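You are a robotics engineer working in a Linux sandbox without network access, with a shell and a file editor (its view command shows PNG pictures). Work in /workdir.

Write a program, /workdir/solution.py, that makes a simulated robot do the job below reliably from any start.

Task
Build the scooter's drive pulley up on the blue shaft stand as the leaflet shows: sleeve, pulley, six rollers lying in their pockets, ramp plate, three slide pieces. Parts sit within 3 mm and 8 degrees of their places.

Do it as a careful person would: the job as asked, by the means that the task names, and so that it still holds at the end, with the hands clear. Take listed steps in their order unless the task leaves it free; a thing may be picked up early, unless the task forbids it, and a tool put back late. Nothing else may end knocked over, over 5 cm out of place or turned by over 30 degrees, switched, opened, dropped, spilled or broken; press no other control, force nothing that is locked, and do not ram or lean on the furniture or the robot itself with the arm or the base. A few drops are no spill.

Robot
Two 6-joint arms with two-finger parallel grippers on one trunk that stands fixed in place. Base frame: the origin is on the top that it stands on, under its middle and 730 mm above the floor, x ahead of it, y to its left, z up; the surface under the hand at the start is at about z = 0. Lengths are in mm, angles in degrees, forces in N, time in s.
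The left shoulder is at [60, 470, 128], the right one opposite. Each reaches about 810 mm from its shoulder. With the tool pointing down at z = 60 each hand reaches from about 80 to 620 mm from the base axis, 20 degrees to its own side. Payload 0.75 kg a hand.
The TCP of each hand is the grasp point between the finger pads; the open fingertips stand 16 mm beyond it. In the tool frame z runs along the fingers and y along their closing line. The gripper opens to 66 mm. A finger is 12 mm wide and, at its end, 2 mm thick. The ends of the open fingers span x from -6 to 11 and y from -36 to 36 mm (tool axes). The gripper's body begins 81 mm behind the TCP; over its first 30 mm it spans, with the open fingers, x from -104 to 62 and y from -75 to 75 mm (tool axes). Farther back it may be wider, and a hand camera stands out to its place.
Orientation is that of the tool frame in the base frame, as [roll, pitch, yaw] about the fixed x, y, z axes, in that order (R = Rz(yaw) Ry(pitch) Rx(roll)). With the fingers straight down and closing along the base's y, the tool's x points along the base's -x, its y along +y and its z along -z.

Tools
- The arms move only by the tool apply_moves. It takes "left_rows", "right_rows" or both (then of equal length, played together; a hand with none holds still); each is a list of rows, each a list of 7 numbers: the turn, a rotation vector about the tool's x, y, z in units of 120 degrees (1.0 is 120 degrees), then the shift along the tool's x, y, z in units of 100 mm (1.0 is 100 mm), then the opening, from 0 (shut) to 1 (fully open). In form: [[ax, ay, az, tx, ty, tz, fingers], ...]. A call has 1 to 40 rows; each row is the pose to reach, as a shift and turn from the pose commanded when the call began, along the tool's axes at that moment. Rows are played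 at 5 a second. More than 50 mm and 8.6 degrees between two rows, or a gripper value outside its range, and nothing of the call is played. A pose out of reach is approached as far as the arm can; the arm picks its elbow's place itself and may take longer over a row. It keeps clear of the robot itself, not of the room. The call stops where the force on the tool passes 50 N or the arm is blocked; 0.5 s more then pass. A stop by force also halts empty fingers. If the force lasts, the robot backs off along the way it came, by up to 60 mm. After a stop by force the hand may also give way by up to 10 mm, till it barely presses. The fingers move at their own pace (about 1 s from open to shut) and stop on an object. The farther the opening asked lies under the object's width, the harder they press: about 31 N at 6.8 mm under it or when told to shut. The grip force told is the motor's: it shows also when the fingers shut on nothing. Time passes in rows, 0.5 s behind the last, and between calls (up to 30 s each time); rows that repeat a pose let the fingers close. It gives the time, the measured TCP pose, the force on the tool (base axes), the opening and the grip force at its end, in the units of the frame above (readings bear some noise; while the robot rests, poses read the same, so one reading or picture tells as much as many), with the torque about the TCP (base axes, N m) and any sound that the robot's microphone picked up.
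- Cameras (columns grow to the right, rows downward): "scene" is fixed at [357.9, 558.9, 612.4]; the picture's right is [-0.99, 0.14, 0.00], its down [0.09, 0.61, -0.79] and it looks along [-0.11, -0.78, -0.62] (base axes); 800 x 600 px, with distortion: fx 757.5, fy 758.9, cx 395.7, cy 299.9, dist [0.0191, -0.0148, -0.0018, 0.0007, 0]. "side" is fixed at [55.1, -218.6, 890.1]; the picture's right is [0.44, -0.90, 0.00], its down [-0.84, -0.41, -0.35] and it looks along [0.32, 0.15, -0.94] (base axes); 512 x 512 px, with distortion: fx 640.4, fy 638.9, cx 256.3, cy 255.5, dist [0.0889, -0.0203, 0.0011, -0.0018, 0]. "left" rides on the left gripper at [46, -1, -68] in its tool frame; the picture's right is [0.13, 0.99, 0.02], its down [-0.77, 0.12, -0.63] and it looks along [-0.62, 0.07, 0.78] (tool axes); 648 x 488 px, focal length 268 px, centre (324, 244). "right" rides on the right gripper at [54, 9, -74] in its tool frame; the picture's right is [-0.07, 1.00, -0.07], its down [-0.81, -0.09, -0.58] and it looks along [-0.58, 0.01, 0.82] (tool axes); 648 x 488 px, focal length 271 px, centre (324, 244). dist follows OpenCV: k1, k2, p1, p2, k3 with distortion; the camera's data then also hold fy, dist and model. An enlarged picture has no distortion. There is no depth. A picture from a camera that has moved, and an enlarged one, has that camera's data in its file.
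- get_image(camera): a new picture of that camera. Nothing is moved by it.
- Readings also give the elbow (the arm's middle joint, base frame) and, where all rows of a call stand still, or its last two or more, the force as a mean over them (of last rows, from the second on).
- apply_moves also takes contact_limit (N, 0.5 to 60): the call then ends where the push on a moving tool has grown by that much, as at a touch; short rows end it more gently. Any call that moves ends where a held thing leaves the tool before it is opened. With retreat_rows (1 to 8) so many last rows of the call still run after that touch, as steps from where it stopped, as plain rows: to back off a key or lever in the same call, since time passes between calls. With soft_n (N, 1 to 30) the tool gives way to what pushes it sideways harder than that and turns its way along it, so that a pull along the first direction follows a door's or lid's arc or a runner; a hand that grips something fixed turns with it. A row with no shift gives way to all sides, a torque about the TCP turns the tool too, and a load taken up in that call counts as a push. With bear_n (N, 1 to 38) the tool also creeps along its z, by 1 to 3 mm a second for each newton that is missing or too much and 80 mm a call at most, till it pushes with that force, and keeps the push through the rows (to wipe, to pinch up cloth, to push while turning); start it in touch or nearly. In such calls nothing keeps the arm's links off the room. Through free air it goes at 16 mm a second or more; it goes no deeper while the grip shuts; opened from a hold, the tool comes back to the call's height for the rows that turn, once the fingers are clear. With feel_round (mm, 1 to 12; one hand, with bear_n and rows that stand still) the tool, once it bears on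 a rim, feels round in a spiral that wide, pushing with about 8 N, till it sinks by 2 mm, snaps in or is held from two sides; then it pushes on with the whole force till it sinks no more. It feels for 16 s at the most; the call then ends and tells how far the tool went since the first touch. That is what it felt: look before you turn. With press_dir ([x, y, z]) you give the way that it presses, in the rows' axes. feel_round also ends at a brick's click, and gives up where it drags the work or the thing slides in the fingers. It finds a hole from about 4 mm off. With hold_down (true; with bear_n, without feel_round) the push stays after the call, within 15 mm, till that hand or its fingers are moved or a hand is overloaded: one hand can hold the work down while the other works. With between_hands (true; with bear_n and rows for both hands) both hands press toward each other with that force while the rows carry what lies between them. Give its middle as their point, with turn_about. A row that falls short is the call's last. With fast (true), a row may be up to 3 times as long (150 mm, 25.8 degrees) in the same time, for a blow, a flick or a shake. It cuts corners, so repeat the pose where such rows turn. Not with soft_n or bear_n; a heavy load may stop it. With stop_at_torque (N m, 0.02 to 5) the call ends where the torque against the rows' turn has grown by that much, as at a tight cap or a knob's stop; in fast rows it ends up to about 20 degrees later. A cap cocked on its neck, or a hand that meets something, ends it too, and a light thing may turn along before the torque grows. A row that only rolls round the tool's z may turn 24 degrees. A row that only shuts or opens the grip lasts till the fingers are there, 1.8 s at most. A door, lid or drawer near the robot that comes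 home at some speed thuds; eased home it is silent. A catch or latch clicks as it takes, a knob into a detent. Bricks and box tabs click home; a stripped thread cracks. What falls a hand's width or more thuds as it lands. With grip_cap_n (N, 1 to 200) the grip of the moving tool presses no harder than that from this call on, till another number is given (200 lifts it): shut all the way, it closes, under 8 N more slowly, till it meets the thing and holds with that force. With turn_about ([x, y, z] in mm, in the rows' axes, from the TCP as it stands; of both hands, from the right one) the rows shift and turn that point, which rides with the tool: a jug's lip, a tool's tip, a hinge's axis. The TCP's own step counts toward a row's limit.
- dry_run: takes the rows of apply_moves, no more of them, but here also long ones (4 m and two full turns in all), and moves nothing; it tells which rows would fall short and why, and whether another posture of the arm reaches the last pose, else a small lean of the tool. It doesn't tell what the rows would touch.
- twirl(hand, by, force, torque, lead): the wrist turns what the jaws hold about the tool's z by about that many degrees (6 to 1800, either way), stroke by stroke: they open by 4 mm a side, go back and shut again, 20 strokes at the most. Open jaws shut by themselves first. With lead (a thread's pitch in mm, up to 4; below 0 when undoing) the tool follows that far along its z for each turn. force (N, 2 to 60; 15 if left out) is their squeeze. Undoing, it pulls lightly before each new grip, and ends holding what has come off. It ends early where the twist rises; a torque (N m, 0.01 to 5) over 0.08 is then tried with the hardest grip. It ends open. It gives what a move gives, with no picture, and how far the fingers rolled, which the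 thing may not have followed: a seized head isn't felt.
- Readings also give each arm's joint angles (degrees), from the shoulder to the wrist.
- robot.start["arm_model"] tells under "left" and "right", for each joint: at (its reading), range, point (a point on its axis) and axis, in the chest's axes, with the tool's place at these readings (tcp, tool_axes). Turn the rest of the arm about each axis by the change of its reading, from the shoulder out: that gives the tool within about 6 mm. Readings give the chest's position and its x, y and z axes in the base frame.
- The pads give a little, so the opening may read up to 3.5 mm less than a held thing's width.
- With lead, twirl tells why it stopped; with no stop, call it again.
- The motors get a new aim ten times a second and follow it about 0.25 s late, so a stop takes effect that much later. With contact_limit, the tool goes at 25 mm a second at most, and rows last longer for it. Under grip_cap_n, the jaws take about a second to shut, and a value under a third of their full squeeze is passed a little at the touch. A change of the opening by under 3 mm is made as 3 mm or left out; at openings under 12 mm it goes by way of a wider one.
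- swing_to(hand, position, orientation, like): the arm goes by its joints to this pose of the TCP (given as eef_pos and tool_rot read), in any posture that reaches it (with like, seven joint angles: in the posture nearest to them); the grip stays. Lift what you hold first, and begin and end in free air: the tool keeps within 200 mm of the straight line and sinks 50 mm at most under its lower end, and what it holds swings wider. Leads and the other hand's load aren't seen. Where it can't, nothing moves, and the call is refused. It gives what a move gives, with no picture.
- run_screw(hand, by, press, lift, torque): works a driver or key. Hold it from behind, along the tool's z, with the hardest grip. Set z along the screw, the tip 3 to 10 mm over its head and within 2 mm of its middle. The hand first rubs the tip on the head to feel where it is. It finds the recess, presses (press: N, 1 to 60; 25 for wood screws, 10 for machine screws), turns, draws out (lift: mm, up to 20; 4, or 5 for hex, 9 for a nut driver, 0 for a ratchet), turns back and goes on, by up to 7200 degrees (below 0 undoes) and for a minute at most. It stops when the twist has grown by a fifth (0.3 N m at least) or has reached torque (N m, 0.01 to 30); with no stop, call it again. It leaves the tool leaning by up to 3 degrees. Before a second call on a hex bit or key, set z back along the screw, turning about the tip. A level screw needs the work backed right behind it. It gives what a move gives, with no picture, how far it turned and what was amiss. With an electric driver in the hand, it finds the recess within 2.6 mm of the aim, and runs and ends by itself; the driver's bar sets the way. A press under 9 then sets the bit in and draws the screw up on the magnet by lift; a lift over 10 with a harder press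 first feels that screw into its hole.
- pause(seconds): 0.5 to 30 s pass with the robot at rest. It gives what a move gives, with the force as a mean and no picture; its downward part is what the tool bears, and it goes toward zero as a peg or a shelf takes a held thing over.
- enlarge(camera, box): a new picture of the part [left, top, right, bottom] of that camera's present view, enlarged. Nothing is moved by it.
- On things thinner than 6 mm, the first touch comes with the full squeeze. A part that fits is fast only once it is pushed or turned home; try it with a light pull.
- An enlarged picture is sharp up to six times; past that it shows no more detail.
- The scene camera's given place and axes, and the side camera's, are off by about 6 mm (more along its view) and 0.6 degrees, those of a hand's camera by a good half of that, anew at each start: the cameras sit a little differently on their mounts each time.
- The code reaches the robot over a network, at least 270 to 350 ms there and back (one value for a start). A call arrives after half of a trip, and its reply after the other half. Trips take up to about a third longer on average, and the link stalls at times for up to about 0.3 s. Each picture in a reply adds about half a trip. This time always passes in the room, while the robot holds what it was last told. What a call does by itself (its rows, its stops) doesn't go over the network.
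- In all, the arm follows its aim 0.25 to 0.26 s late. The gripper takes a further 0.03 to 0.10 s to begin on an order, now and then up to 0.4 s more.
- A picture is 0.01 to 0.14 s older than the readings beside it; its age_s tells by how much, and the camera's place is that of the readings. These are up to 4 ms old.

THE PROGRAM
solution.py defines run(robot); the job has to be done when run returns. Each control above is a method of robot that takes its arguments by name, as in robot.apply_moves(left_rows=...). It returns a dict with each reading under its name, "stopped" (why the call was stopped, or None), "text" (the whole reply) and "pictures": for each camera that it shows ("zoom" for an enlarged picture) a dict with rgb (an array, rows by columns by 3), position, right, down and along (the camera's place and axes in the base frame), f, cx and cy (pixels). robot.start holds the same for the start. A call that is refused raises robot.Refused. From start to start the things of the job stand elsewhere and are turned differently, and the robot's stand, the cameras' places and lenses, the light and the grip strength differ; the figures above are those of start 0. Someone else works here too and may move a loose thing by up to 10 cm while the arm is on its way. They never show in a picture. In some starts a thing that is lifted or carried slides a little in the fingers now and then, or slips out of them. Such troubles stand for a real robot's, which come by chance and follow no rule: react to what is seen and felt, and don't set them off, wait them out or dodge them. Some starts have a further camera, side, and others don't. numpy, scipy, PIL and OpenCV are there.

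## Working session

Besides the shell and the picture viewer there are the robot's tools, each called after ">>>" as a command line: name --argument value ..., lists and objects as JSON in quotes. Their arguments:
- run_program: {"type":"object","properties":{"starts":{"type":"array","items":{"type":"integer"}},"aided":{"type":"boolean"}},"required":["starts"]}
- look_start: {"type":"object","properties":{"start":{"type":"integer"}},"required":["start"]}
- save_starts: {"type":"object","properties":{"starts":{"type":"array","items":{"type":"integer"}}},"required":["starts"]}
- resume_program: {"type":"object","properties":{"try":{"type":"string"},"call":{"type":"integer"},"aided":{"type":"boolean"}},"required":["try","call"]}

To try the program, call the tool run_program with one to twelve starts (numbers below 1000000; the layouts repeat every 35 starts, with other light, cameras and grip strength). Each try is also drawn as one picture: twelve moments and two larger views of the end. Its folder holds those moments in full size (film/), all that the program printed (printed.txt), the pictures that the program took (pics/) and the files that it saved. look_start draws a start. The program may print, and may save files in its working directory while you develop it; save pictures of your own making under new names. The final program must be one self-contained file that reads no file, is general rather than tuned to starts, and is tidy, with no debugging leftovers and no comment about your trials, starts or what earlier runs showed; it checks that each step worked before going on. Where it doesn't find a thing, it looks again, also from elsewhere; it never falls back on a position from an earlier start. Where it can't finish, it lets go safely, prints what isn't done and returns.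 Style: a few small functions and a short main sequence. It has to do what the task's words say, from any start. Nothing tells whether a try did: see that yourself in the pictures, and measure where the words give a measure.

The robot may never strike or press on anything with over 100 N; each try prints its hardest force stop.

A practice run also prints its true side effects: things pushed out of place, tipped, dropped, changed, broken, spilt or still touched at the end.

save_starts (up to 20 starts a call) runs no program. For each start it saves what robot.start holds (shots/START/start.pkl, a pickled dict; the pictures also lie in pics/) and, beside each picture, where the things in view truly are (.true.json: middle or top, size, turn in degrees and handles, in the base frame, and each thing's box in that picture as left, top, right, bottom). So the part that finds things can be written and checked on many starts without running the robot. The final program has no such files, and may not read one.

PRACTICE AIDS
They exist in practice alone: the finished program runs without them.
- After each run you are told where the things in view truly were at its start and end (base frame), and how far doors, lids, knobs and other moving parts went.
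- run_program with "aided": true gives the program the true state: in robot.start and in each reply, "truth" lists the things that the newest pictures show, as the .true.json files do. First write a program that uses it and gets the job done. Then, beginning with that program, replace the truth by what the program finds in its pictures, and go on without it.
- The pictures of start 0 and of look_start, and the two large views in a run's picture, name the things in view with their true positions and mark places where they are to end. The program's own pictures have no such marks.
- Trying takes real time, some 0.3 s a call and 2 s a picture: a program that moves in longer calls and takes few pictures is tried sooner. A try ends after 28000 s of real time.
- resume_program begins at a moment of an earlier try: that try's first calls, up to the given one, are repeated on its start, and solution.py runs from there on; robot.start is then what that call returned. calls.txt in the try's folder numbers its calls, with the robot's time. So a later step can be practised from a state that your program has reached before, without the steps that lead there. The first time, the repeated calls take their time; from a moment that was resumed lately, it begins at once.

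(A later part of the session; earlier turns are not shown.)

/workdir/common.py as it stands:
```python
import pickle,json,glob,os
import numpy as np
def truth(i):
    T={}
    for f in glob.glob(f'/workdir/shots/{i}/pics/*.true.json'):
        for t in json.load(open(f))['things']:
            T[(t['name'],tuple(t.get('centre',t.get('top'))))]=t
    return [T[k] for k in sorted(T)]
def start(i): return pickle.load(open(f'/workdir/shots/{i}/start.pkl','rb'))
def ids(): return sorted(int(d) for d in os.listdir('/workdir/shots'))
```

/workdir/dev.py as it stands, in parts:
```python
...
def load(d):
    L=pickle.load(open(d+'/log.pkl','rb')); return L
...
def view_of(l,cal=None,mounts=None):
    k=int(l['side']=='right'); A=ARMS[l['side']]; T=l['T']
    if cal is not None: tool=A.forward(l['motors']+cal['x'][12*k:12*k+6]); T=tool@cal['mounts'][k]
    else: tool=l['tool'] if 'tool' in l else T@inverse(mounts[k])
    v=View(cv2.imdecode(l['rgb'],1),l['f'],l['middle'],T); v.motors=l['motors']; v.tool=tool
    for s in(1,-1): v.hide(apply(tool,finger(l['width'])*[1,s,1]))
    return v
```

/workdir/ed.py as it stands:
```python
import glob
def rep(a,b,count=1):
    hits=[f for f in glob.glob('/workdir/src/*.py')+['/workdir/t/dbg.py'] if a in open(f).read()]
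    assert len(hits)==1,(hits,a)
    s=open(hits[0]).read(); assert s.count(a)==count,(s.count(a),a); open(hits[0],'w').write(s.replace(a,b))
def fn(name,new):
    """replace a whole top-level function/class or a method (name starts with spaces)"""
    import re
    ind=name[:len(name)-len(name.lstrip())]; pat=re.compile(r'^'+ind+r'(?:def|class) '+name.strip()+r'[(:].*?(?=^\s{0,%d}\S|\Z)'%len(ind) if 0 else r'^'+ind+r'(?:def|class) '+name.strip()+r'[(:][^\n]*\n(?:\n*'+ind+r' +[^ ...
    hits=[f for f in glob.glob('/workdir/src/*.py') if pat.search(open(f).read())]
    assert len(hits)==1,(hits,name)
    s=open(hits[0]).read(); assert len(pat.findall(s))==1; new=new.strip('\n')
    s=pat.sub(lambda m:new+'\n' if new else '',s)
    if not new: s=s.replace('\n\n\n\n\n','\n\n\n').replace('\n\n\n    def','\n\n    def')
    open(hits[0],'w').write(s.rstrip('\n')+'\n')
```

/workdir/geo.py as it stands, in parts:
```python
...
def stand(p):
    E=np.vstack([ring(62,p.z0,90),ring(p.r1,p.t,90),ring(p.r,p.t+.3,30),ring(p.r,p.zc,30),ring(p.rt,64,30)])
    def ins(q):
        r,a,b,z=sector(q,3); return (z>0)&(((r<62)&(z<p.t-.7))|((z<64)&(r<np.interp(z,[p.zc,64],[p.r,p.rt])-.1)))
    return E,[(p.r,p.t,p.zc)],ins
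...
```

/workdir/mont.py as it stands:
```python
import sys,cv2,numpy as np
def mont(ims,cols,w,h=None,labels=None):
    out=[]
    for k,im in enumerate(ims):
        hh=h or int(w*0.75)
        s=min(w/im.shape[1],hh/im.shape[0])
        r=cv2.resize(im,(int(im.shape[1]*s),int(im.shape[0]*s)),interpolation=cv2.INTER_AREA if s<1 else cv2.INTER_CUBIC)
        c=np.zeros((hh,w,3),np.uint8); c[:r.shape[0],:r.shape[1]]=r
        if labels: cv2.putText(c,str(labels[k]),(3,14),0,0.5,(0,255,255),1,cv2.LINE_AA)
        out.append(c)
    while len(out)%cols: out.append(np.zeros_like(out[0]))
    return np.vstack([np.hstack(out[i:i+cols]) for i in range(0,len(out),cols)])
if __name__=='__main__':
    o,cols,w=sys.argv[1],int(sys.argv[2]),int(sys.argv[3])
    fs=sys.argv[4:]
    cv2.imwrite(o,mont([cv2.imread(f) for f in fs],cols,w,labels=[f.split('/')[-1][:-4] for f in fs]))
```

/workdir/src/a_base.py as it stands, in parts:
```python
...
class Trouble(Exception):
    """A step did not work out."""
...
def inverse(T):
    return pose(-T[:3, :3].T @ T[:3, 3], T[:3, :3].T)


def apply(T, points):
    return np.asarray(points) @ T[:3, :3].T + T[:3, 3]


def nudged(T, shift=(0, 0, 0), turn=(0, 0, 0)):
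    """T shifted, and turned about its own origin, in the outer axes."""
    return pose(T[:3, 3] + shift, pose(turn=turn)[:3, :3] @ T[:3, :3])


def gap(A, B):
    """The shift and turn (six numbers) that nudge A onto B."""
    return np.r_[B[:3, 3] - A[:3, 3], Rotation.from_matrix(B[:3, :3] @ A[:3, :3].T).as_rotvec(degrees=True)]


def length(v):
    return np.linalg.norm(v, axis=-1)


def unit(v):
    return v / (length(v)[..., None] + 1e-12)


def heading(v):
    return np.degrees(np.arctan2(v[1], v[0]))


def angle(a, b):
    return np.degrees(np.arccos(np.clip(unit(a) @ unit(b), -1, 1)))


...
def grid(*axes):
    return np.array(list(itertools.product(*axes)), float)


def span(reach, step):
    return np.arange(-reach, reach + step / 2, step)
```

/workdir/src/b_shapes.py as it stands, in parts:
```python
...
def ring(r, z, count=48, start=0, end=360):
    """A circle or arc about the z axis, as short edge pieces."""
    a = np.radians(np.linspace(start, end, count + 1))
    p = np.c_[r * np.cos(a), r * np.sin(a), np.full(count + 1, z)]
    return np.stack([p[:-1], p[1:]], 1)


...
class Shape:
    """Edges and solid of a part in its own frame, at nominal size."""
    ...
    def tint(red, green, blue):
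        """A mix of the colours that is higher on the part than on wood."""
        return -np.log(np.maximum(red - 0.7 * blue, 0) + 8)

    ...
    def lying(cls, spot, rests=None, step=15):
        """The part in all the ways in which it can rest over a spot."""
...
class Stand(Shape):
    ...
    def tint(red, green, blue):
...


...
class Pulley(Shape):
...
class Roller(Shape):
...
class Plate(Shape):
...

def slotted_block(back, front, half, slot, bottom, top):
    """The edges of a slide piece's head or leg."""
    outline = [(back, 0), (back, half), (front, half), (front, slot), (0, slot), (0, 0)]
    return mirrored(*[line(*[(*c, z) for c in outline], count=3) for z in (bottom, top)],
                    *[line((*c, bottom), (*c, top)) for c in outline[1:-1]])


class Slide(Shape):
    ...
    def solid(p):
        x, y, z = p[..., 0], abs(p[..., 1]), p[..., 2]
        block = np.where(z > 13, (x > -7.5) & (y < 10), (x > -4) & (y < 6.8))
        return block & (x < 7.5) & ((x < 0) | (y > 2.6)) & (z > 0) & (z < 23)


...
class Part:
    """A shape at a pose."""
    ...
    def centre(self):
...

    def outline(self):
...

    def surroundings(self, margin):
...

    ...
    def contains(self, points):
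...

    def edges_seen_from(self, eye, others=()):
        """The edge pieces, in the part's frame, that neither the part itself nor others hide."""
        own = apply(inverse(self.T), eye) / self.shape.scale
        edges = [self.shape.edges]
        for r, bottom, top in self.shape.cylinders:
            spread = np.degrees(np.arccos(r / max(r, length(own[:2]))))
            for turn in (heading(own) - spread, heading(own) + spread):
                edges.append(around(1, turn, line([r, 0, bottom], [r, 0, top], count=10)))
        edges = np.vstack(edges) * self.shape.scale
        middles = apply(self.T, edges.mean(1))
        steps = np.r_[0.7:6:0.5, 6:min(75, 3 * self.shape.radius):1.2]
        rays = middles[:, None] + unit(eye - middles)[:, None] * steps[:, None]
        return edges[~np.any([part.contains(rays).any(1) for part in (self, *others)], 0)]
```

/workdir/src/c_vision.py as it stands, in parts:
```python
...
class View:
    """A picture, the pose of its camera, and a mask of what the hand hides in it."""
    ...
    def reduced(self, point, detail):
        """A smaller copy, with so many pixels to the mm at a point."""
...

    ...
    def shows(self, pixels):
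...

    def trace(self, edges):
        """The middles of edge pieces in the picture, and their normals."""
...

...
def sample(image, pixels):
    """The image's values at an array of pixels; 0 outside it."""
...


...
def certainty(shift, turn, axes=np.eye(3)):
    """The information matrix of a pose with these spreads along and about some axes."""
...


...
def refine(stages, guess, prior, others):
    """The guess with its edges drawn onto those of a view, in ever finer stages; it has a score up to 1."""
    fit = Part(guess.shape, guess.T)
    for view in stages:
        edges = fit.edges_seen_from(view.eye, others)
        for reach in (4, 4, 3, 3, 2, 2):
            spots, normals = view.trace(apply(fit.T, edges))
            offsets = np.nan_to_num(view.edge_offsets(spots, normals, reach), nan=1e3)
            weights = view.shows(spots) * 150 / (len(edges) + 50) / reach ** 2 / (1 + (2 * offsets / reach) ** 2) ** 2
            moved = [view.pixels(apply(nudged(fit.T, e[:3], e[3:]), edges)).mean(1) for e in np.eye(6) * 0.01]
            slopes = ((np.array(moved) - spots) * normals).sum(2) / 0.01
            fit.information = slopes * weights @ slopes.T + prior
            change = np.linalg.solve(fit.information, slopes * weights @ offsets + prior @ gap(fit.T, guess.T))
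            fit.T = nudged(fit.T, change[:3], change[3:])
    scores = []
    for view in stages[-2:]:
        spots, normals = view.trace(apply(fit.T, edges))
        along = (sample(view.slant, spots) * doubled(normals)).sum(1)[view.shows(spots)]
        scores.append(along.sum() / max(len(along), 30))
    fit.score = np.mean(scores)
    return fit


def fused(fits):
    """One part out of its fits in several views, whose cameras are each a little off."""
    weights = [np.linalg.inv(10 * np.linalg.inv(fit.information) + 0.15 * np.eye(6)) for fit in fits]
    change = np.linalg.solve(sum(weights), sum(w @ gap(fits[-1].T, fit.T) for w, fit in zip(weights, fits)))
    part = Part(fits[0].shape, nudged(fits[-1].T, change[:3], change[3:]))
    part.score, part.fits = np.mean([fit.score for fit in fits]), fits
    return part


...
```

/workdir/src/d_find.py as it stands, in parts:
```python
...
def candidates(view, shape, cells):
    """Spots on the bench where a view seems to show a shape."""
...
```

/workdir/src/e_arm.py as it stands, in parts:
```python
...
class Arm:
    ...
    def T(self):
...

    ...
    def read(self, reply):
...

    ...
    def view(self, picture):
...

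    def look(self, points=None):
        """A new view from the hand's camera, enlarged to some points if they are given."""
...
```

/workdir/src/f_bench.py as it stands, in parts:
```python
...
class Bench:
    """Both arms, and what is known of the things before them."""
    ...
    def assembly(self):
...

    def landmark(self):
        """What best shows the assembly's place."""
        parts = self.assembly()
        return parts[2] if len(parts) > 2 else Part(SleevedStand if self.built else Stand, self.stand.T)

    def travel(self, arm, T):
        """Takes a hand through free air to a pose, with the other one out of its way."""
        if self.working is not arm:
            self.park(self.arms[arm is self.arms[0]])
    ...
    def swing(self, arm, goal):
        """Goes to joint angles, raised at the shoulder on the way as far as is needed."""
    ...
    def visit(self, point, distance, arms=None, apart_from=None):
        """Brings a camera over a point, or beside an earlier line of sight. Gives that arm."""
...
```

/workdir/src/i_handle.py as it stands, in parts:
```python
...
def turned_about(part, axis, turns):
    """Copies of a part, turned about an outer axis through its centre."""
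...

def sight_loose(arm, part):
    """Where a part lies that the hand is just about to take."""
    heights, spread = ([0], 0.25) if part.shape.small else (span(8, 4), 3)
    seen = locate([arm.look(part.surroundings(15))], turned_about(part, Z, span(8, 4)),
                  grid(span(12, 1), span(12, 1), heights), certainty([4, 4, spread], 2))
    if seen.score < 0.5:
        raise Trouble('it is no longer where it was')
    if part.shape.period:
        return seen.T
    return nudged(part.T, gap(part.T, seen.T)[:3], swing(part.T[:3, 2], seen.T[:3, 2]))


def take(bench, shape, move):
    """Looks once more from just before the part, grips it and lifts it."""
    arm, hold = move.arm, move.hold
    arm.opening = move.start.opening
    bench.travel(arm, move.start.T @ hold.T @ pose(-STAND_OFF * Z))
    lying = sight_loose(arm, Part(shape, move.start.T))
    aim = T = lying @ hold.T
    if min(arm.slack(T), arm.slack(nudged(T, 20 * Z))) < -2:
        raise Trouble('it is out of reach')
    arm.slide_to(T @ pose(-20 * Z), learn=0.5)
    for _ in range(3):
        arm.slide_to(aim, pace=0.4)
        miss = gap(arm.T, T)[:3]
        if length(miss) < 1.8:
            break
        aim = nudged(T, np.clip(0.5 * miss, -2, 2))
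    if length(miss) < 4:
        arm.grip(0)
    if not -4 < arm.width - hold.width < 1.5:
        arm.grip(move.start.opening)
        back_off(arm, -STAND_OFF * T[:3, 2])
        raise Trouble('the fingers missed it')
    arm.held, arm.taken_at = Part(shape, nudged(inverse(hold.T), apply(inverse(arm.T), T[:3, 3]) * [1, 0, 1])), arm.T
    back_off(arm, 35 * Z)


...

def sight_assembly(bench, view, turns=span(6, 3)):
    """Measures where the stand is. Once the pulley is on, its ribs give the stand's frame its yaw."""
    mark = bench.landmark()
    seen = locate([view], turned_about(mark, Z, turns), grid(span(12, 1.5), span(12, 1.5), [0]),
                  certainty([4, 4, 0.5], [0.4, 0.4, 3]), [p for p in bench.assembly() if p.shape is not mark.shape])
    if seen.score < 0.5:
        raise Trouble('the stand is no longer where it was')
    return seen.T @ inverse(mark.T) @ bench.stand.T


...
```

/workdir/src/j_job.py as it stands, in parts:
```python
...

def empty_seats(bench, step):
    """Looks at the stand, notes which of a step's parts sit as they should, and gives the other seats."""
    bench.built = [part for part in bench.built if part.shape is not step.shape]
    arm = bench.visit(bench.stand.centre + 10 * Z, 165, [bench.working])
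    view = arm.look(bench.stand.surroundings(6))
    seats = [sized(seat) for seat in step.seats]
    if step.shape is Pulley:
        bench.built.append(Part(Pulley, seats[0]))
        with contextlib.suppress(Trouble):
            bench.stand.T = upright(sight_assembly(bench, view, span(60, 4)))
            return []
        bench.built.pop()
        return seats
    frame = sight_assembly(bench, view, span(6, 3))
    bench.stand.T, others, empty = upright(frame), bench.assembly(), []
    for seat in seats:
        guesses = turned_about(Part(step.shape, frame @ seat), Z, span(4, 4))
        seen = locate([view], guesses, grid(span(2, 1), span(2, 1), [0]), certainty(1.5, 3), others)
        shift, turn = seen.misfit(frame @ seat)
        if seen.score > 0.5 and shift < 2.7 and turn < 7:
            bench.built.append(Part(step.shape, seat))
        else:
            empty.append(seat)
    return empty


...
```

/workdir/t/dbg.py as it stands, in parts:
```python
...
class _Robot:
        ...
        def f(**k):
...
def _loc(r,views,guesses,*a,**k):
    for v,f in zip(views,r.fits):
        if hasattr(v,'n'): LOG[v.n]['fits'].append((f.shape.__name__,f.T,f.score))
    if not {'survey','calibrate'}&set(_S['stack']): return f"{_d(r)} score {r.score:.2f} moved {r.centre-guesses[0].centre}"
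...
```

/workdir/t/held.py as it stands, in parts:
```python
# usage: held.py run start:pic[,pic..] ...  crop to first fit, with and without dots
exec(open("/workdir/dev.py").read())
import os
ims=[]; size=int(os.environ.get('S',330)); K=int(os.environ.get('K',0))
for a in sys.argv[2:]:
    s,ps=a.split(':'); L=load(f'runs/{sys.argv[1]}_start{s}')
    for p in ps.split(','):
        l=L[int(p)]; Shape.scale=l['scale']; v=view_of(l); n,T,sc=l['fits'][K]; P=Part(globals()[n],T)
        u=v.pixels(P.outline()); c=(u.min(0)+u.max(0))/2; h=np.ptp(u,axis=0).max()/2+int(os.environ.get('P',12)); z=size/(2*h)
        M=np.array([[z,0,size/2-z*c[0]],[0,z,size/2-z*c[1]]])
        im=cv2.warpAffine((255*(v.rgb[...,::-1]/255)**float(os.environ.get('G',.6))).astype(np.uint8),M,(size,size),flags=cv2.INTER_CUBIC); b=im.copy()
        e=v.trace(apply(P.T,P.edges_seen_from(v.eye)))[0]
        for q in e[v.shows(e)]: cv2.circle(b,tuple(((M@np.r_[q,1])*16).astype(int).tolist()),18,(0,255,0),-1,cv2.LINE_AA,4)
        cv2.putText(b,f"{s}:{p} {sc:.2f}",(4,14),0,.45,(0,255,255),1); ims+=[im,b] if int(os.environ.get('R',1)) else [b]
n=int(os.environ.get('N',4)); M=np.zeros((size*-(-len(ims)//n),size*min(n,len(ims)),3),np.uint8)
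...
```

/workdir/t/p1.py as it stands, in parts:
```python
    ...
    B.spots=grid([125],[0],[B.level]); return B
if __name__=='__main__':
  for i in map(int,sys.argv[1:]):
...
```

View /workdir/v/show.png

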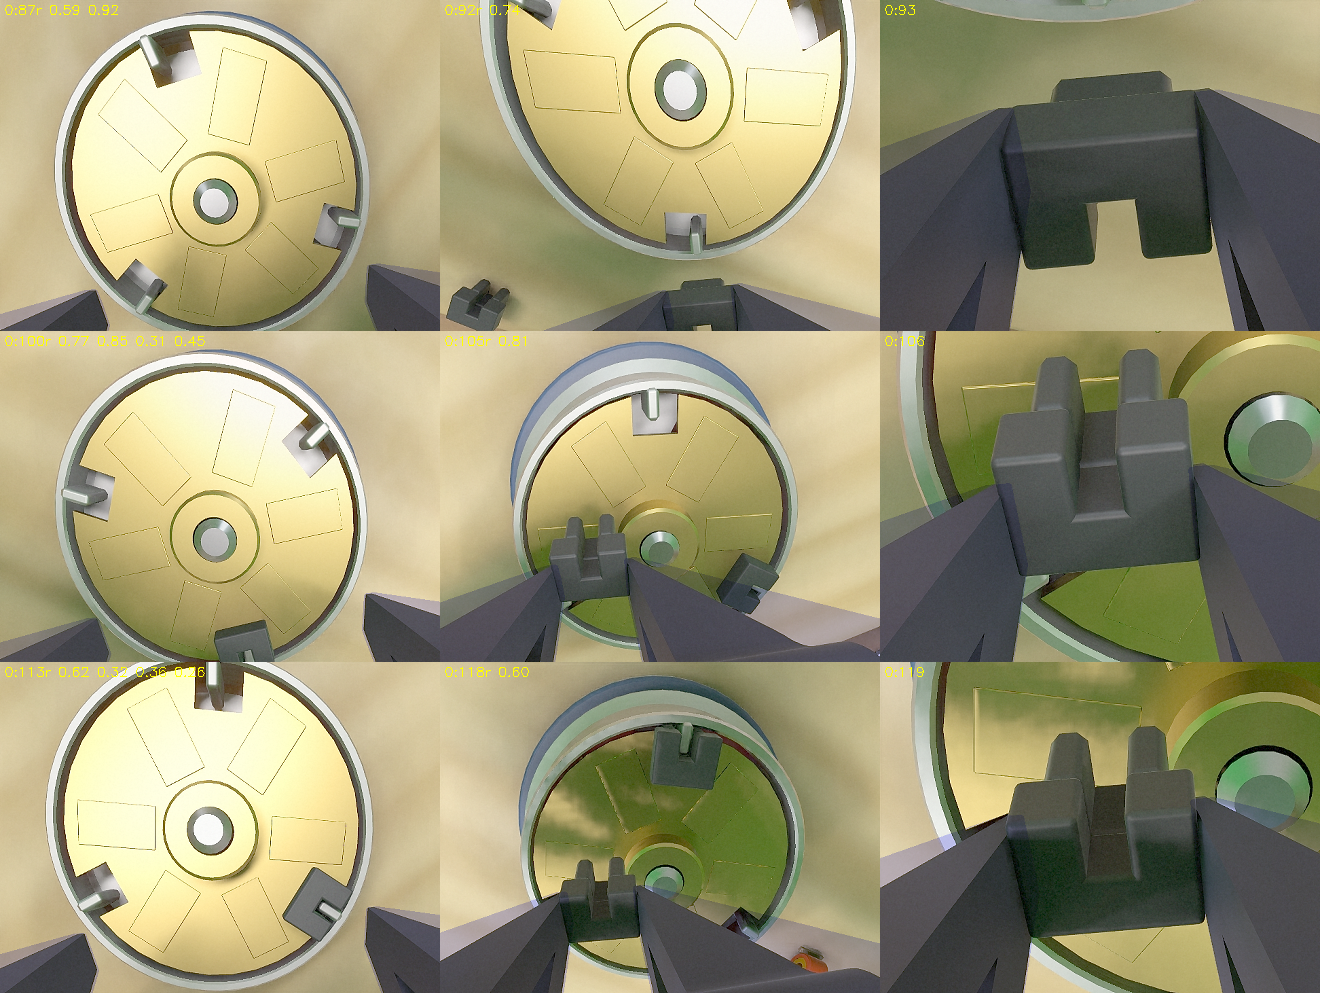

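```bash
cd /workdir && sed -i "s/if hasattr(v,'n'): LOG\[v.n\]/if hasattr(v,'n') or 'sight_held' in _S['stack']: LOG[getattr(v,'n',-1)]/" t/dbg.py; S=220 N=6 G=.5 P=40 python3 t/held.py 014 2:67,68,69,71,72,73 0:101,102,103
```

```text
(no output)
```

View /workdir/v/show.png

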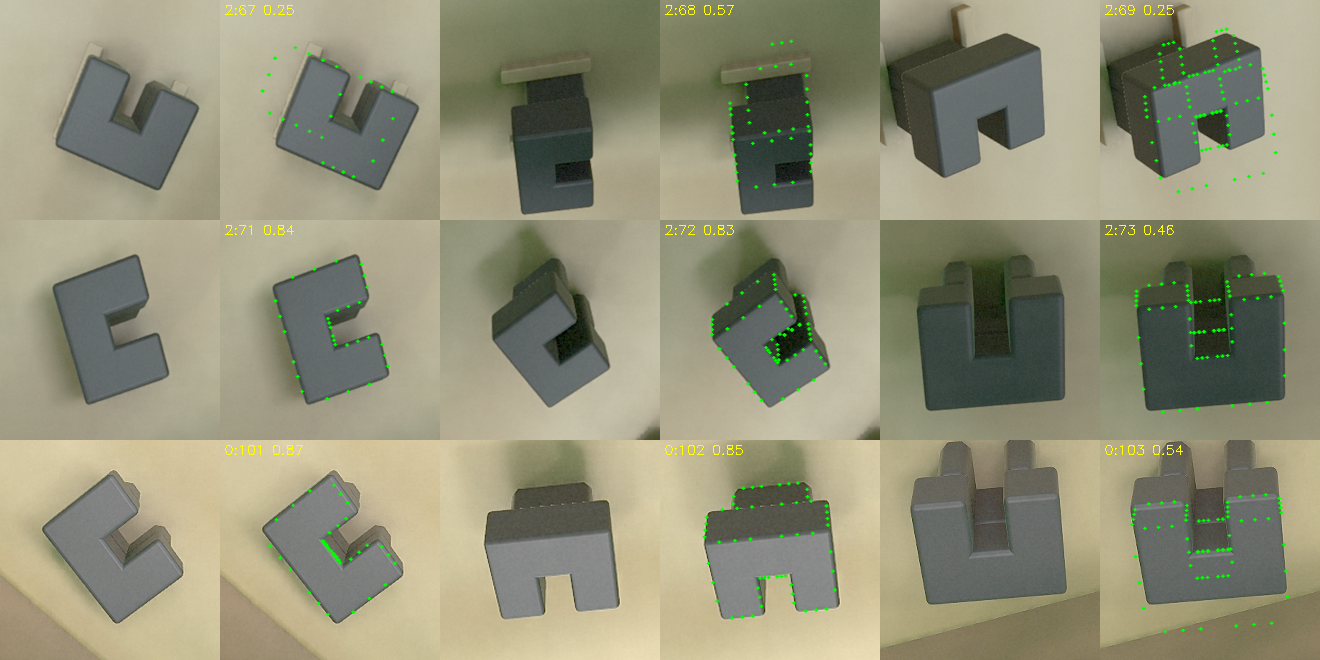

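```bash
cd /workdir && python3 - <<'E'
from ed import *
rep('''        block = np.where(z > 13, (x > -7.5) & (y < 10), (x > -4) & (y < 6.8))
        return block & (x < 7.5) & ((x < 0) | (y > 2.6)) & (z > 0) & (z < 23)
''','''        block = np.where(z > 13.2, (abs(x) < 7.25) & (y < 9.7), (x > -3.85) & (x < 7.1) & (y < 6.4))
        return block & ((x < -0.05) | (y > 2.95)) & (z > 0.5) & (z < 22.75)
''')
rep('''    part.score, part.fits = np.mean([fit.score for fit in fits]), fits
''','''    strain = sum(gap(part.T, fit.T) @ w @ gap(part.T, fit.T) for w, fit in zip(weights, fits))
    part.score, part.fits = np.mean([fit.score for fit in fits]) - strain / 1000, fits
''')
rep('''    fit.score = np.mean(scores)
    return fit
''','''    fit.score = np.mean(scores) * (redness(view, fit) if fit.shape is Roller else 1)
    return fit


def redness(view, roller):
    """Up to 1 as more of a roller's coat is red in the picture: an empty pocket has much the same edges."""
    pixels = view.pixels(apply(roller.T, np.vstack([ring(8, z, 12)[:, 0] for z in (1, 7, 13)]) * Shape.scale))
    red = Roller.tint(*sample(view.rgb, pixels).T.astype(float))[view.shows(pixels)] > 0.4
    return min(1, red.sum() / (0.6 * len(red) + 0.1))
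''')
rep('''def slotted_block(''','''class ClosedPulley(Pulley):
    edges = np.vstack([Pulley.edges, Plate.edges + 36 * Z])

    def solid(p):
        return Pulley.solid(p) | Plate.solid(p - 36 * Z)


def slotted_block(''')
fn('    landmark','''
    def landmark(self):
        """What best shows the assembly's place."""
        shapes = {part.shape for part in self.built}
        if Pulley in shapes:
            return Part(ClosedPulley if Plate in shapes else Pulley, self.assembly()[2].T)
        return Part(SleevedStand if shapes else Stand, self.stand.T)
''')
fn('sight_assembly','''
def sight_assembly(bench, view):
    """Measures where the stand is. Once the pulley is on, its ribs give the stand's frame its yaw."""
    seen = mark = bench.landmark()
    others, prior = [part for part in bench.assembly() if part.shape.small], certainty([4, 4, 0.5], [0.4, 0.4, 3])
    for turns, shifts in (([0], span(21, 1.5)), (span(mark.shape.period / 2, 2), [0])):
        seen = locate([view], turned_about(seen, Z, turns), grid(shifts, shifts, [0]), prior, others, keep=5)
    if seen.score < 0.48:
        raise Trouble('the stand is no longer where it was')
    return seen.T @ inverse(mark.T) @ bench.stand.T
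''')
fn('inspect','''
def how_it_lies(views, shape, spot, others):
    """The pose of a small part near a spot: one of its resting poses if that fits well, else any."""
    shifts = grid(span(10, 1.25), span(10, 1.25), [0])
    fit = locate(views, shape.lying(spot), shifts, certainty(5, 5), others, keep=10)
    if fit.score < 0.66:
        ups = unit(np.vstack([ring(1, z, count)[:, 0] for z, count in ((0, 12), (0.6, 10), (-0.6, 10), (2, 6), (-2, 6))]))
        tumbled = locate(views, shape.lying(spot, list(ups), 20), shifts, certainty(5, 12), others, keep=30)
        fit = max(fit, tumbled, key=lambda fit: fit.score)
    fit = locate(views, [fit], grid(span(1, 1), span(1, 1), [0]), certainty(4, 5), others)
    if fit.score < 0.52:
        raise Trouble('it is no longer where it was')
    return fit.T


def inspect(bench, part):
    """Looks closely at a small part from two sides, to learn how it lies."""
    arm = bench.visit(part.centre, 150, [min(bench.arms, key=lambda arm: length(arm.shoulder - part.centre))])
    views = [arm.look(part.surroundings(28))]
    spot = np.r_[part.centre[:2], max(bench.level, part.outline()[:, 2].min())]
    spots = candidates(views[0].reduced(spot, 1.2), part.shape, spot + grid(span(24, 1.5), span(24, 1.5), [-2]))
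    if not spots:
        raise Trouble('it is no longer where it was')
    spot = min(spots, key=lambda near: length(near - spot))
    views.append(bench.visit(spot + 11 * Z, 150, [arm], views[0].eye).look(spot + grid([-28, 28], [-28, 28], [0, 30])))
    part.T = how_it_lies(views, part.shape, spot, [])
''')
fn('sight_loose','''
def sight_loose(view, part):
    """Where a part lies that the hand is just about to take."""
    heights, spread = ([0], 0.25) if part.shape.small else (span(8, 4), 3)
    seen = locate([view], turned_about(part, Z, span(8, 4)), grid(span(12, 1), span(12, 1), heights),
                  certainty([4, 4, spread], 2))
    if seen.score < 0.5:
        raise Trouble('it is no longer where it was')
    if part.shape.period:
        return seen.T
    return nudged(part.T, gap(part.T, seen.T)[:3], swing(part.T[:3, 2], seen.T[:3, 2]))
''')
rep("    lying = sight_loose(arm, Part(shape, move.start.T))\n    aim = T = lying @ hold.T","    aim = T = sight_loose(arm.look(part.surroundings(15)), part) @ hold.T")
rep("    arm, hold = move.arm, move.hold\n","    arm, hold, part = move.arm, move.hold, Part(shape, move.start.T)\n")
E
cat > t/replay.py <<'E'
# replay.py kinds run:start ...
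exec(open("/workdir/dev.py").read())
G=globals(); _locate=locate; LAST=[]
def locate(*a,**k): r=_locate(*a,**k); LAST.append(r); return r
def bench_at(l):
    B=Bench.__new__(Bench); B.stand=Part(Stand,l['stand']); B.built=[Part(G[n],T) for n,T in l['built']]; B.loose=[Part(G[n],T) for n,T in l['loose']]; B.leaflet=Part(Leaflet,l['leaflet']); return B
def attempt(f,*a):
    try: return f(*a)
    except Trouble: return None
def tr(l,name,near):
    c=[t for t in l['truth'] or [] if name in t['name']]
    return min(c,key=lambda t:length(np.array(t['centre'])-near)) if c else {}
NAME=dict(Roller='roller',Slide='slide',Sleeve='sleeve',Pulley='drive',Plate='ramp',ClosedPulley='drive',Stand='stand',SleevedStand='stand')
def d(p,l):
    t=tr(l,NAME[p.shape.__name__],p.centre)
    return f"{p.shape.__name__[:6]} {p.score:.2f} err {(p.centre-t.get('centre',np.nan)).round(1)} yaw {heading(p.T[:3,0]):.1f}/{t.get('yaw')} tilt {angle(p.T[:3,2],Z):.1f}"
if __name__=='__main__':
  kinds=sys.argv[1]
  for a in sys.argv[2:]:
    r,s=a.split(':'); L=load(f'runs/{r}_start{s}')
    for i,l in enumerate(L):
        Shape.scale=l['scale']; tag=l['tag'].split('/')[-1]; old=l['fits'][-1] if l['fits'] else None; t0=time.time(); LAST.clear(); x=''
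        if 'i' in kinds and tag=='inspect' and L[i-1]['tag']==l['tag'] and old and (old[0]=='Slide' or 'R' in kinds):
            B=bench_at(l); V=[view_of(L[i-1]),view_of(l)]; part=min([p for p in B.loose if p.shape.__name__==old[0]],key=lambda p:length(p.T[:3,3]-old[1][:3,3]))
            spot=np.r_[part.centre[:2],max(B.level,part.outline()[:,2].min())]
            sp=candidates(V[0].reduced(spot,1.2),part.shape,spot+grid(span(24,1.5),span(24,1.5),[-2])); spot=min(sp,key=lambda n:length(n-spot))
            attempt(how_it_lies,V,part.shape,spot,[]); x=f'spot {(LAST[-1].centre-spot).round()}'
        elif 't' in kinds and tag=='take' and (old[0]=='Slide' or 'R' in kinds): attempt(sight_loose,view_of(l),Part(G[old[0]],old[1]))
        elif 'h' in kinds and tag=='sight_held' and (l['held'][0]=='Slide' or 'R' in kinds):
            class A: T=l['tool']; held=Part(G[l['held'][0]],l['held'][1]); look=lambda p:view_of(l)
            b=Part(A.held.shape,A.held.T); attempt(sight_held,A); x=f'in hand {(A.held.centre-b.centre).round(1)} {gap(b.T,A.held.T)[3:].round(1)}'
        elif 'a' in kinds and tag in('fit_in','empty_seats') and len(l['built'])>1: attempt(sight_assembly,bench_at(l),view_of(l)); old=l['fits'][0]
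        if LAST: print(s,i,tag[:7],d(LAST[-1],l),'was %.2f'%old[2] if old else '',x,'%.0fs'%(time.time()-t0),flush=True)
E
python3 t/replay.py ith 014:2 014:1 > /tmp/a.txt & python3 t/replay.py ith 014:0 | head -22; wait; cat /tmp/a.txt
```

```text
0 89 inspect Slide 0.68 err [-5.1 -0.3 -2.8] yaw 64.6/65.0 tilt 1.0 was 0.85 spot [-2.  2. 14.] 2s
0 90 take Slide 0.77 err [-5.4 -0.7 -1.7] yaw 65.3/65.0 tilt 1.5 was 0.73  0s
0 93 sight_h Slide 0.65 err [-6.7  2.1 -3. ] yaw 18.7/19.0 tilt 1.6  in hand [-0.1  0.1  0. ] [-0.  -2.4  0. ] 0s
0 96 sight_h Slide 0.69 err [-6.2  1.5 -2.6] yaw 17.7/18.0 tilt 0.9  in hand [-0.   0.1  0. ] [-0.   0.5  0. ] 0s
0 99 sight_h Slide 0.69 err [-6.5  2.4 -3. ] yaw 22.2/23.0 tilt 0.7  in hand [-0.1  0.   0. ] [-0.   0.5  0. ] 0s
0 102 inspect Slide 0.71 err [-5.9  1.8 -0.4] yaw 160.7/161.0 tilt 1.3 was 0.82 spot [-5. -3. 16.] 2s
0 103 take Slide 0.59 err [-7.2  2.4  1.4] yaw 160.3/161.0 tilt 3.4 was 0.54  0s
0 106 sight_h Slide 0.54 err [-6.5  1.3 -0.8] yaw 148.4/149.0 tilt 4.4  in hand [3.9 0.3 0. ] [0.1 4.6 0.1] 0s
0 109 sight_h Slide 0.60 err [-6.4  2.4 -1.2] yaw 154.7/155.0 tilt 1.8  in hand [ 0.2 -0.1 -0. ] [-0.   1.7  0. ] 0s
0 112 sight_h Slide 0.61 err [-6.9  2.7 -1.5] yaw 153.1/153.0 tilt 0.3  in hand [ 0.  -0.3  0. ] [-0.1  0.1  0. ] 0s
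0 115 inspect Slide 0.66 err [-6.1  0.5 -2.3] yaw 98.3/98.0 tilt 1.6 was 0.84 spot [-2.  1. 15.] 2s
0 116 take Slide 0.63 err [-5.6 -0.7 -2.3] yaw 98.2/98.0 tilt 1.1 was 0.67  0s
0 119 sight_h Slide 0.50 err [-7.2  1.3 -4.9] yaw 22.8/23.0 tilt 0.2  in hand [-0.5  0.1 -0. ] [0.1 0.4 0. ] 0s
0 122 sight_h Slide 0.46 err [-8.   1.4 -4.3] yaw 16.3/16.0 tilt 0.7  in hand [ 0.1  0.1 -0. ] [ 0.   0.6 -0. ] 0s
0 125 sight_h Slide 0.49 err [-8.   1.  -4.8] yaw 16.6/17.0 tilt 1.9  in hand [0.4 0.2 0. ] [ 0.  -1.6 -0. ] 0s
0 136 inspect Slide 0.79 err [-5.7 -0.2 -0.7] yaw 98.3/98.0 tilt 1.1 was 0.87 spot [ 0.  3. 17.] 2s
0 137 take Slide 0.67 err [-5.6 -0.3 -0.6] yaw 99.1/98.0 tilt 2.0 was 0.67  0s
0 140 sight_h Slide 0.57 err [-5.9  1.4 -3.5] yaw 141.5/140.0 tilt 1.1  in hand [ 0.  -0.1  0. ] [-0.1 -1.3  0. ] 0s
0 143 sight_h Slide 0.52 err [-7.   1.6 -3.5] yaw 141.5/140.0 tilt 13.0  in hand [1.7 0.5 0. ] [-0.2 13.  -0. ] 0s
0 146 sight_h Slide 0.44 err [-7.5  2.7 -3.7] yaw 140.7/139.0 tilt 3.3  in hand [ 1.1 -0.8 -0.1] [0.  3.4 0.1] 0s
0 149 inspect Slide 0.84 err [-6.5  1.2 -0.6] yaw 160.1/160.0 tilt 1.8 was 0.88 spot [ 1.  2. 17.] 2s
0 150 take Slide 0.72 err [-6.2  1.6 -0.3] yaw 161.5/160.0 tilt 0.3 was 0.73  0s
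2 61 inspect Slide 0.62 err [-4.4 -1.  -1.8] yaw -150.8/-150.0 tilt 1.9 was 0.65 spot [-1.  0. 13.] 13s
2 62 take Slide 0.73 err [-4.9 -0.6 -2. ] yaw -151.2/-150.0 tilt 0.8 was 0.65  0s
2 65 sight_h Slide 0.66 err [-5.6  0.3 -1.1] yaw 1.8/3.0 tilt 2.6  in hand [-0.1  0.   0.1] [ 0.1 -2.   0. ] 0s
2 68 inspect Slide 0.69 err [-5.2  1.  -1.9] yaw 92.5/93.0 tilt 0.7 was 0.52 spot [-4.  2. 13.] 2s
2 69 take Slide 0.25 err [-21.5  15.1  -4.7] yaw -76.2/93.0 tilt 28.9 was 0.25  0s
2 72 inspect Slide 0.72 err [-6.2  3.  -0.8] yaw -117.3/-117.0 tilt 0.6 was 0.83 spot [-4.  1. 14.] 2s
2 73 take Slide 0.51 err [-5.2  2.7 -0.8] yaw -117.4/-117.0 tilt 2.0 was 0.46  0s
2 84 inspect Slide 0.72 err [-5.8  2.5 -0.8] yaw -117.6/-117.0 tilt 0.8 was 0.86 spot [-1.  3. 15.] 2s
2 85 take Slide 0.55 err [-5.   2.9 -0.7] yaw -117.6/-117.0 tilt 1.7 was 0.57  0s
2 88 sight_h Slide 0.52 err [-7.1  2.  -1.6] yaw -118.5/-118.0 tilt 2.2  in hand [0.9 0.2 0. ] [ 0.1 -1.9  0. ] 0s
2 91 inspect Slide 0.85 err [-5.2  1.3 -1.5] yaw 92.7/93.0 tilt 0.8 was 0.85 spot [-4. -0. 14.] 2s
2 92 take Slide 0.55 err [-5.5 -0.1 -1.5] yaw 91.3/93.0 tilt 0.3 was 0.64  0s
2 95 sight_h Slide 0.52 err [-4.1 -0.  -3.3] yaw 121.1/121.0 tilt 2.2  in hand [0.2 0.2 0. ] [ 0.1  2.4 -0. ] 0s
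1 47 inspect Slide 0.79 err [ 4.4  1.2 -1.2] yaw 125.1/125.0 tilt 0.9 was 0.78 spot [-1. -1. 14.] 2s
1 48 take Slide 0.62 err [ 4.   0.7 -1.1] yaw 127.5/125.0 tilt 1.5 was 0.60  0s
1 51 sight_h Slide 0.50 err [ 5.2  0.4 -2.8] yaw 8.3/8.0 tilt 0.5  in hand [-0.  -0.2 -0. ] [ 0.  -0.2 -0. ] 0s
1 54 inspect Slide 0.75 err [ 5.   1.4 -2. ] yaw -108.9/-110.0 tilt 0.5 was 0.89 spot [ 3. -1. 14.] 2s
1 55 take Slide 0.82 err [ 5.   1.7 -2.1] yaw -107.2/-110.0 tilt 1.3 was 0.82  0s
1 58 sight_h Slide 0.70 err [ 5.3  0.4 -2.2] yaw 129.4/129.0 tilt 1.5  in hand [ 0.4 -0.1  0. ] [ 0.  -1.5 -0. ] 0s
1 61 inspect Slide 0.75 err [ 4.3  1.6 -1.9] yaw 107.4/107.0 tilt 0.7 was 0.92 spot [ 3.  2. 13.] 2s
1 62 take Slide 0.85 err [ 4.9  1.6 -1.9] yaw 107.2/107.0 tilt 1.6 was 0.84  0s
1 65 sight_h Slide 0.65 err [ 5.6  0.5 -3. ] yaw -110.1/-111.0 tilt 3.3  in hand [-0.3  0.   0. ] [ 0.1 -3.7 -0. ] 0sTraceback (most recent call last):
  File "/workdir/t/replay.py", line 33, in <module>
    if LAST: print(s,i,tag[:7],d(LAST[-1],l),'was %.2f'%old[2] if old else '',x,'%.0fs'%(time.time()-t0),flush=True)
             ~~~~~^^^^^^^^^^^^^^^^^^^^^^^^^^^^^^^^^^^^^^^^^^^^^^^^^^^^^^^^^^^^^^^^^^^^^^^^^^^^^^^^^^^^^^^^^^^^^^^^^^
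BrokenPipeError: [Errno 32] Broken pipe
Exception ignored on flushing sys.stdout:
BrokenPipeError: [Errno 32] Broken pipe
```

```bash
cd /workdir && python3 - <<'E'
from ed import *
rep('''        return edges[~np.any([part.contains(rays).any(1) for part in (self, *others)], 0)]''','''        edges = edges[~np.any([part.contains(rays).any(1) for part in (self, *others)], 0)]
        return edges[self.on_contour(edges, own) | (np.arange(len(edges)) % 4 == 0)] if self.shape is Slide else edges

    def on_contour(self, edges, eye):
        """Which edges have the background to one side. Of a black part, the others barely show."""
        middles = edges.mean(1) / self.shape.scale
        rays = middles[:, None] + unit(eye - middles)[:, None] * span(24, 1.5)[:, None]
        aside = unit(np.cross(edges[:, 1] - edges[:, 0], eye - middles))[:, None]
        return ~(self.shape.solid(rays + aside).any(1) & self.shape.solid(rays - aside).any(1))''')
rep("for c in outline], count=3) for z","for c in outline], count=4) for z")
s=open('t/replay.py').read()
s=s.replace("        if LAST: print(","        if LAST: IMS.append(crop(view_of(l),LAST[-1].fits[-1],f'{s}:{i} {LAST[-1].score:.2f}'))\n        if LAST: print(")
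s=s.replace("if __name__","""import os
IMS=[]; size=int(os.environ.get('S',220))
def crop(v,P,label):
    u=v.pixels(P.outline()); c=(u.min(0)+u.max(0))/2; h=np.ptp(u,axis=0).max()*.6; z=size/(2*h); M=np.array([[z,0,size/2-z*c[0]],[0,z,size/2-z*c[1]]])
    b=cv2.warpAffine((255*(v.rgb[...,::-1]/255)**.55).astype(np.uint8),M,(size,size),flags=cv2.INTER_CUBIC)
    for q in v.trace(apply(P.T,P.edges_seen_from(v.eye)))[0]: cv2.circle(b,tuple(((M@np.r_[q,1])*16).astype(int).tolist()),14,(0,255,0),-1,cv2.LINE_AA,4)
    cv2.putText(b,label,(4,14),0,.45,(0,255,255),1); return b
def sheet(ims,name='v/show.png'):
    n=1320//size; M=np.zeros((size*-(-len(ims)//n),size*min(n,len(ims)),3),np.uint8)
    for k,i in enumerate(ims): M[k//n*size:k//n*size+size,k%n*size:k%n*size+size]=i
    cv2.imwrite(name,M)
if __name__""")+"  sheet(IMS,os.environ.get('O','v/show.png'))\n"
open('t/replay.py','w').write(s)
E
O=v/b.png python3 t/replay.py it 014:2 014:0 | cut -c1-75 > /tmp/a.txt & python3 t/replay.py h 014:0 014:1 014:2 >/tmp/b.txt; wait; awk '{printf "%s:%s %s %s | ", $1,$2,$3,$5}' /tmp/a.txt
```

```text
2:61 inspect 0.67 | 2:62 take 0.76 | 2:68 inspect 0.75 | 2:69 take 0.22 | 2:72 inspect 0.74 | 2:73 take 0.51 | 2:84 inspect 0.73 | 2:85 take 0.59 | 2:91 inspect 0.86 | 2:92 take 0.69 | 0:89 inspect 0.70 | 0:90 take 0.81 | 0:102 inspect 0.73 | 0:103 take 0.67 | 0:115 inspect 0.72 | 0:116 take 0.74 | 0:136 inspect 0.77 | 0:137 take 0.73 | 0:149 inspect 0.84 | 0:150 take 0.75 | 0:171 inspect 0.80 | 0:172 take 0.70 | 
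```

View /workdir/v/show.png

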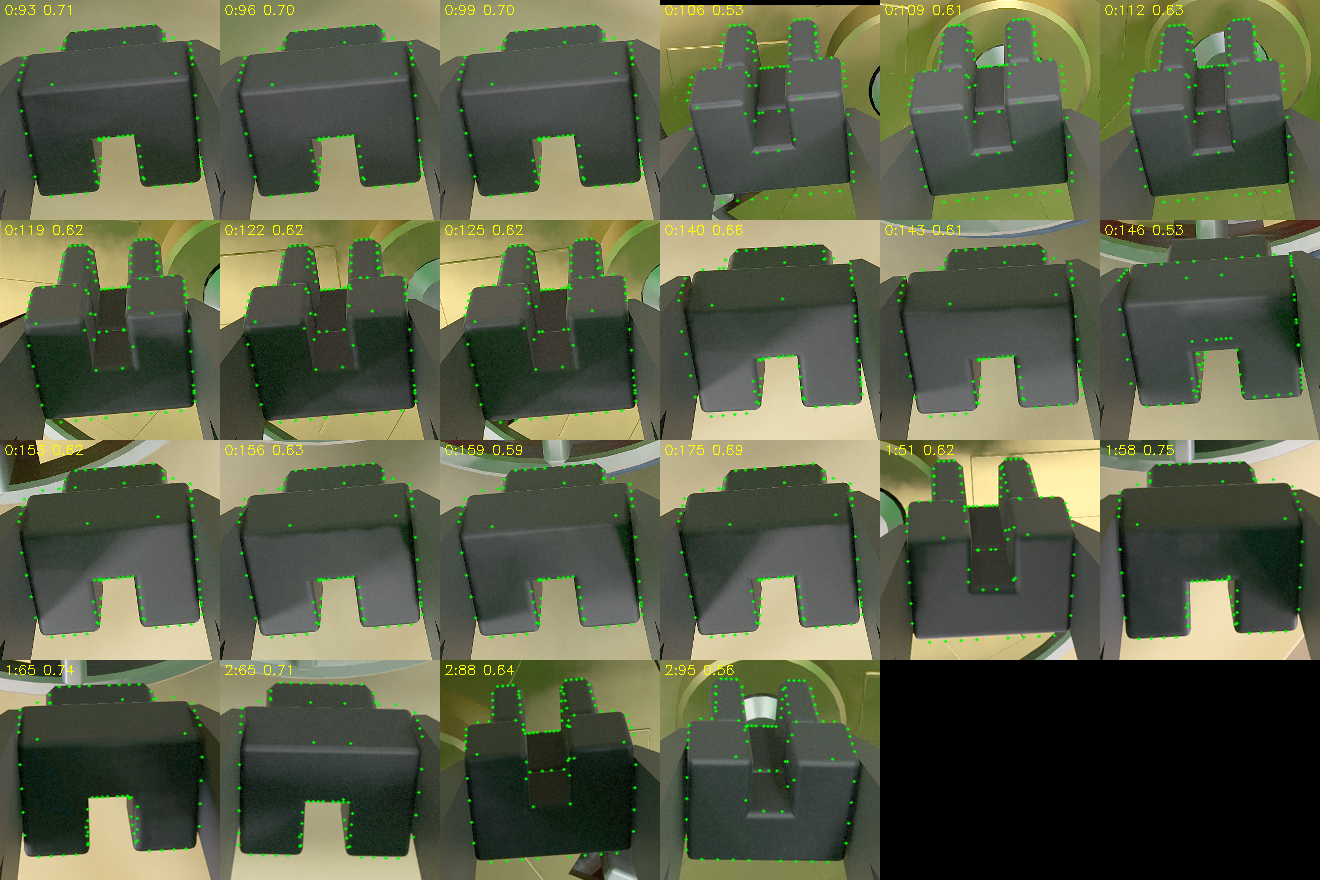

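```bash
cd /workdir && python3 - <<'E'
from ed import *
rep('''        return edges[self.on_contour(edges, own) | (np.arange(len(edges)) % 4 == 0)] if self.shape is Slide else edges
''','''        return Slide.contour(edges / Shape.scale, own) * Shape.scale if self.shape is Slide else edges
''')
fn('    on_contour','')
rep('''        return block & ((x < -0.05) | (y > 2.95)) & (z > 0.5) & (z < 22.75)
''','''        return block & ((x < -0.05) | (y > 2.95)) & (z > 0.5) & (z < 22.75)

    def contour(edges, eye):
        """Its rounded edges as they show against the background, and a few of the inner ones, which barely show."""
        rays = edges.mean(1)[:, None] + unit(eye - edges.mean(1))[:, None] * span(24, 1.5)[:, None]
        aside = unit(np.cross(edges[:, 1] - edges[:, 0], eye - edges[:, 0]))[:, None]
        out = Slide.solid(rays - aside).any(1).astype(int) - Slide.solid(rays + aside).any(1)
        edges = edges + out[:, None, None] * aside * (0.65 - 0.42 * abs(aside).sum(2, keepdims=True))
        return edges[(out != 0) | (np.arange(len(edges)) % 4 == 0)]
''')
E
cat > t/h1.py <<'E'
__name__='x'; exec(open('/workdir/t/replay.py').read())
rows=[]
for s in(0,1,2):
    L=load(f'runs/014_start{s}')
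    for i,l in enumerate(L):
        if not l['tag'].endswith('sight_held') or l['held'][0]!='Slide': continue
        Shape.scale=l['scale']; v=view_of(l); v=View(v.rgb,v.f,v.middle,v.T); axes=l['tool'][:3,:3]; part=Part(Slide,l['tool']@l['held'][1])
        pe=Part(Pulley,L[i-1]['fits'][0][1]); pe=pe.centre-tr(l,'drive',pe.centre)['centre']
        prior=certainty([2,.5,1.5],[.5,4,.5],axes)
        f=locate([v],turned_about(part,axes[:,1],span(12,4)),grid(span(8,.8),span(1,.5),span(3,1.5))@axes.T,prior,keep=7)
        print(s,i,'%.2f'%f.score,'moved',(axes.T@(f.centre-part.centre)).round(1),'err(tool)',(axes.T@(f.centre-tr(l,'slide',f.centre)['centre']-pe)).round(1),'tilt %.1f'%angle(f.T[:3,2],Z),tr(l,'slide',f.centre).get('tilt'))
        IMS.append(crop(v,f,f'{s}:{i}'))
sheet([IMS[k] for k in(0,3,6,10,11,16,18,20)])
E
S=330 python3 t/h1.py
```

```text
0 93 0.73 moved [-1.5 -0.2  2.6] err(tool) [-0.   0.4 -0.3] tilt 1.3 2
0 96 0.74 moved [-1.5 -0.3  2.7] err(tool) [-0.2 -0.2 -0.3] tilt 0.9 1
0 99 0.74 moved [-1.4 -0.3  2.5] err(tool) [-0.7  0.2  0.1] tilt 0.5 1
0 106 0.66 moved [ 2.1 -0.1  4.3] err(tool) [-0.2  0.6 -0.4] tilt 3.3 5
0 109 0.73 moved [-1.5 -0.6  4.1] err(tool) [-0.3  1.5 -0.3] tilt 0.3 3
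0 112 0.71 moved [-1.6 -0.6  3.9] err(tool) [ 0.3  1.3 -0.4] tilt 0.4 1
0 119 0.63 moved [-1.8 -0.1  2.8] err(tool) [-1.2  0.3  2.2] tilt 0.6 0
0 122 0.62 moved [-0.8  0.   2.1] err(tool) [-0.6 -0.6  1. ] tilt 1.2 0
0 125 0.65 moved [-0.8  0.   2. ] err(tool) [-1.   0.1  1.3] tilt 1.3 0
0 140 0.66 moved [-1.9 -0.5  3.7] err(tool) [-1.5 -0.6  1.3] tilt 1.3 2
0 143 0.66 moved [1.7 0.3 0. ] err(tool) [-0.5 -0.4 -2.4] tilt 12.0 13
0 146 0.58 moved [ 0.3 -0.8  2.1] err(tool) [-2.2 -0.2 -0.5] tilt 9.9 18
0 153 0.67 moved [-1.5 -0.1  2.9] err(tool) [-1.8 -0.6 -0.1] tilt 0.5 1
0 156 0.69 moved [-0.3 -0.2  2.8] err(tool) [-0.5 -0.1  0.1] tilt 11.9 11
0 159 0.64 moved [ 1.5 -0.2  1.4] err(tool) [-0.3 -0.6 -0.8] tilt 16.6 17
0 175 0.69 moved [-1.4 -0.3  2.8] err(tool) [-2.7 -0.   0.9] tilt 0.7 1
1 51 0.65 moved [-1.5 -0.1  3.1] err(tool) [-1.4  0.5  2.1] tilt 0.5 1
1 58 0.77 moved [-0.8  0.   2. ] err(tool) [-0.7  0.7  0.8] tilt 0.8 1
1 65 0.73 moved [-1.9  0.1  2.6] err(tool) [-1.4  0.4  2.1] tilt 1.8 3
2 65 0.75 moved [-1.8  0.2  3. ] err(tool) [ 0.2 -0.7 -0.3] tilt 2.0 2
2 88 0.66 moved [-0.6  0.1  2.9] err(tool) [-0.3  0.5 -0.2] tilt 2.0 1
2 95 0.60 moved [-0.5 -0.1  1.3] err(tool) [-1.5  0.2  0.1] tilt 0.6 2
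```

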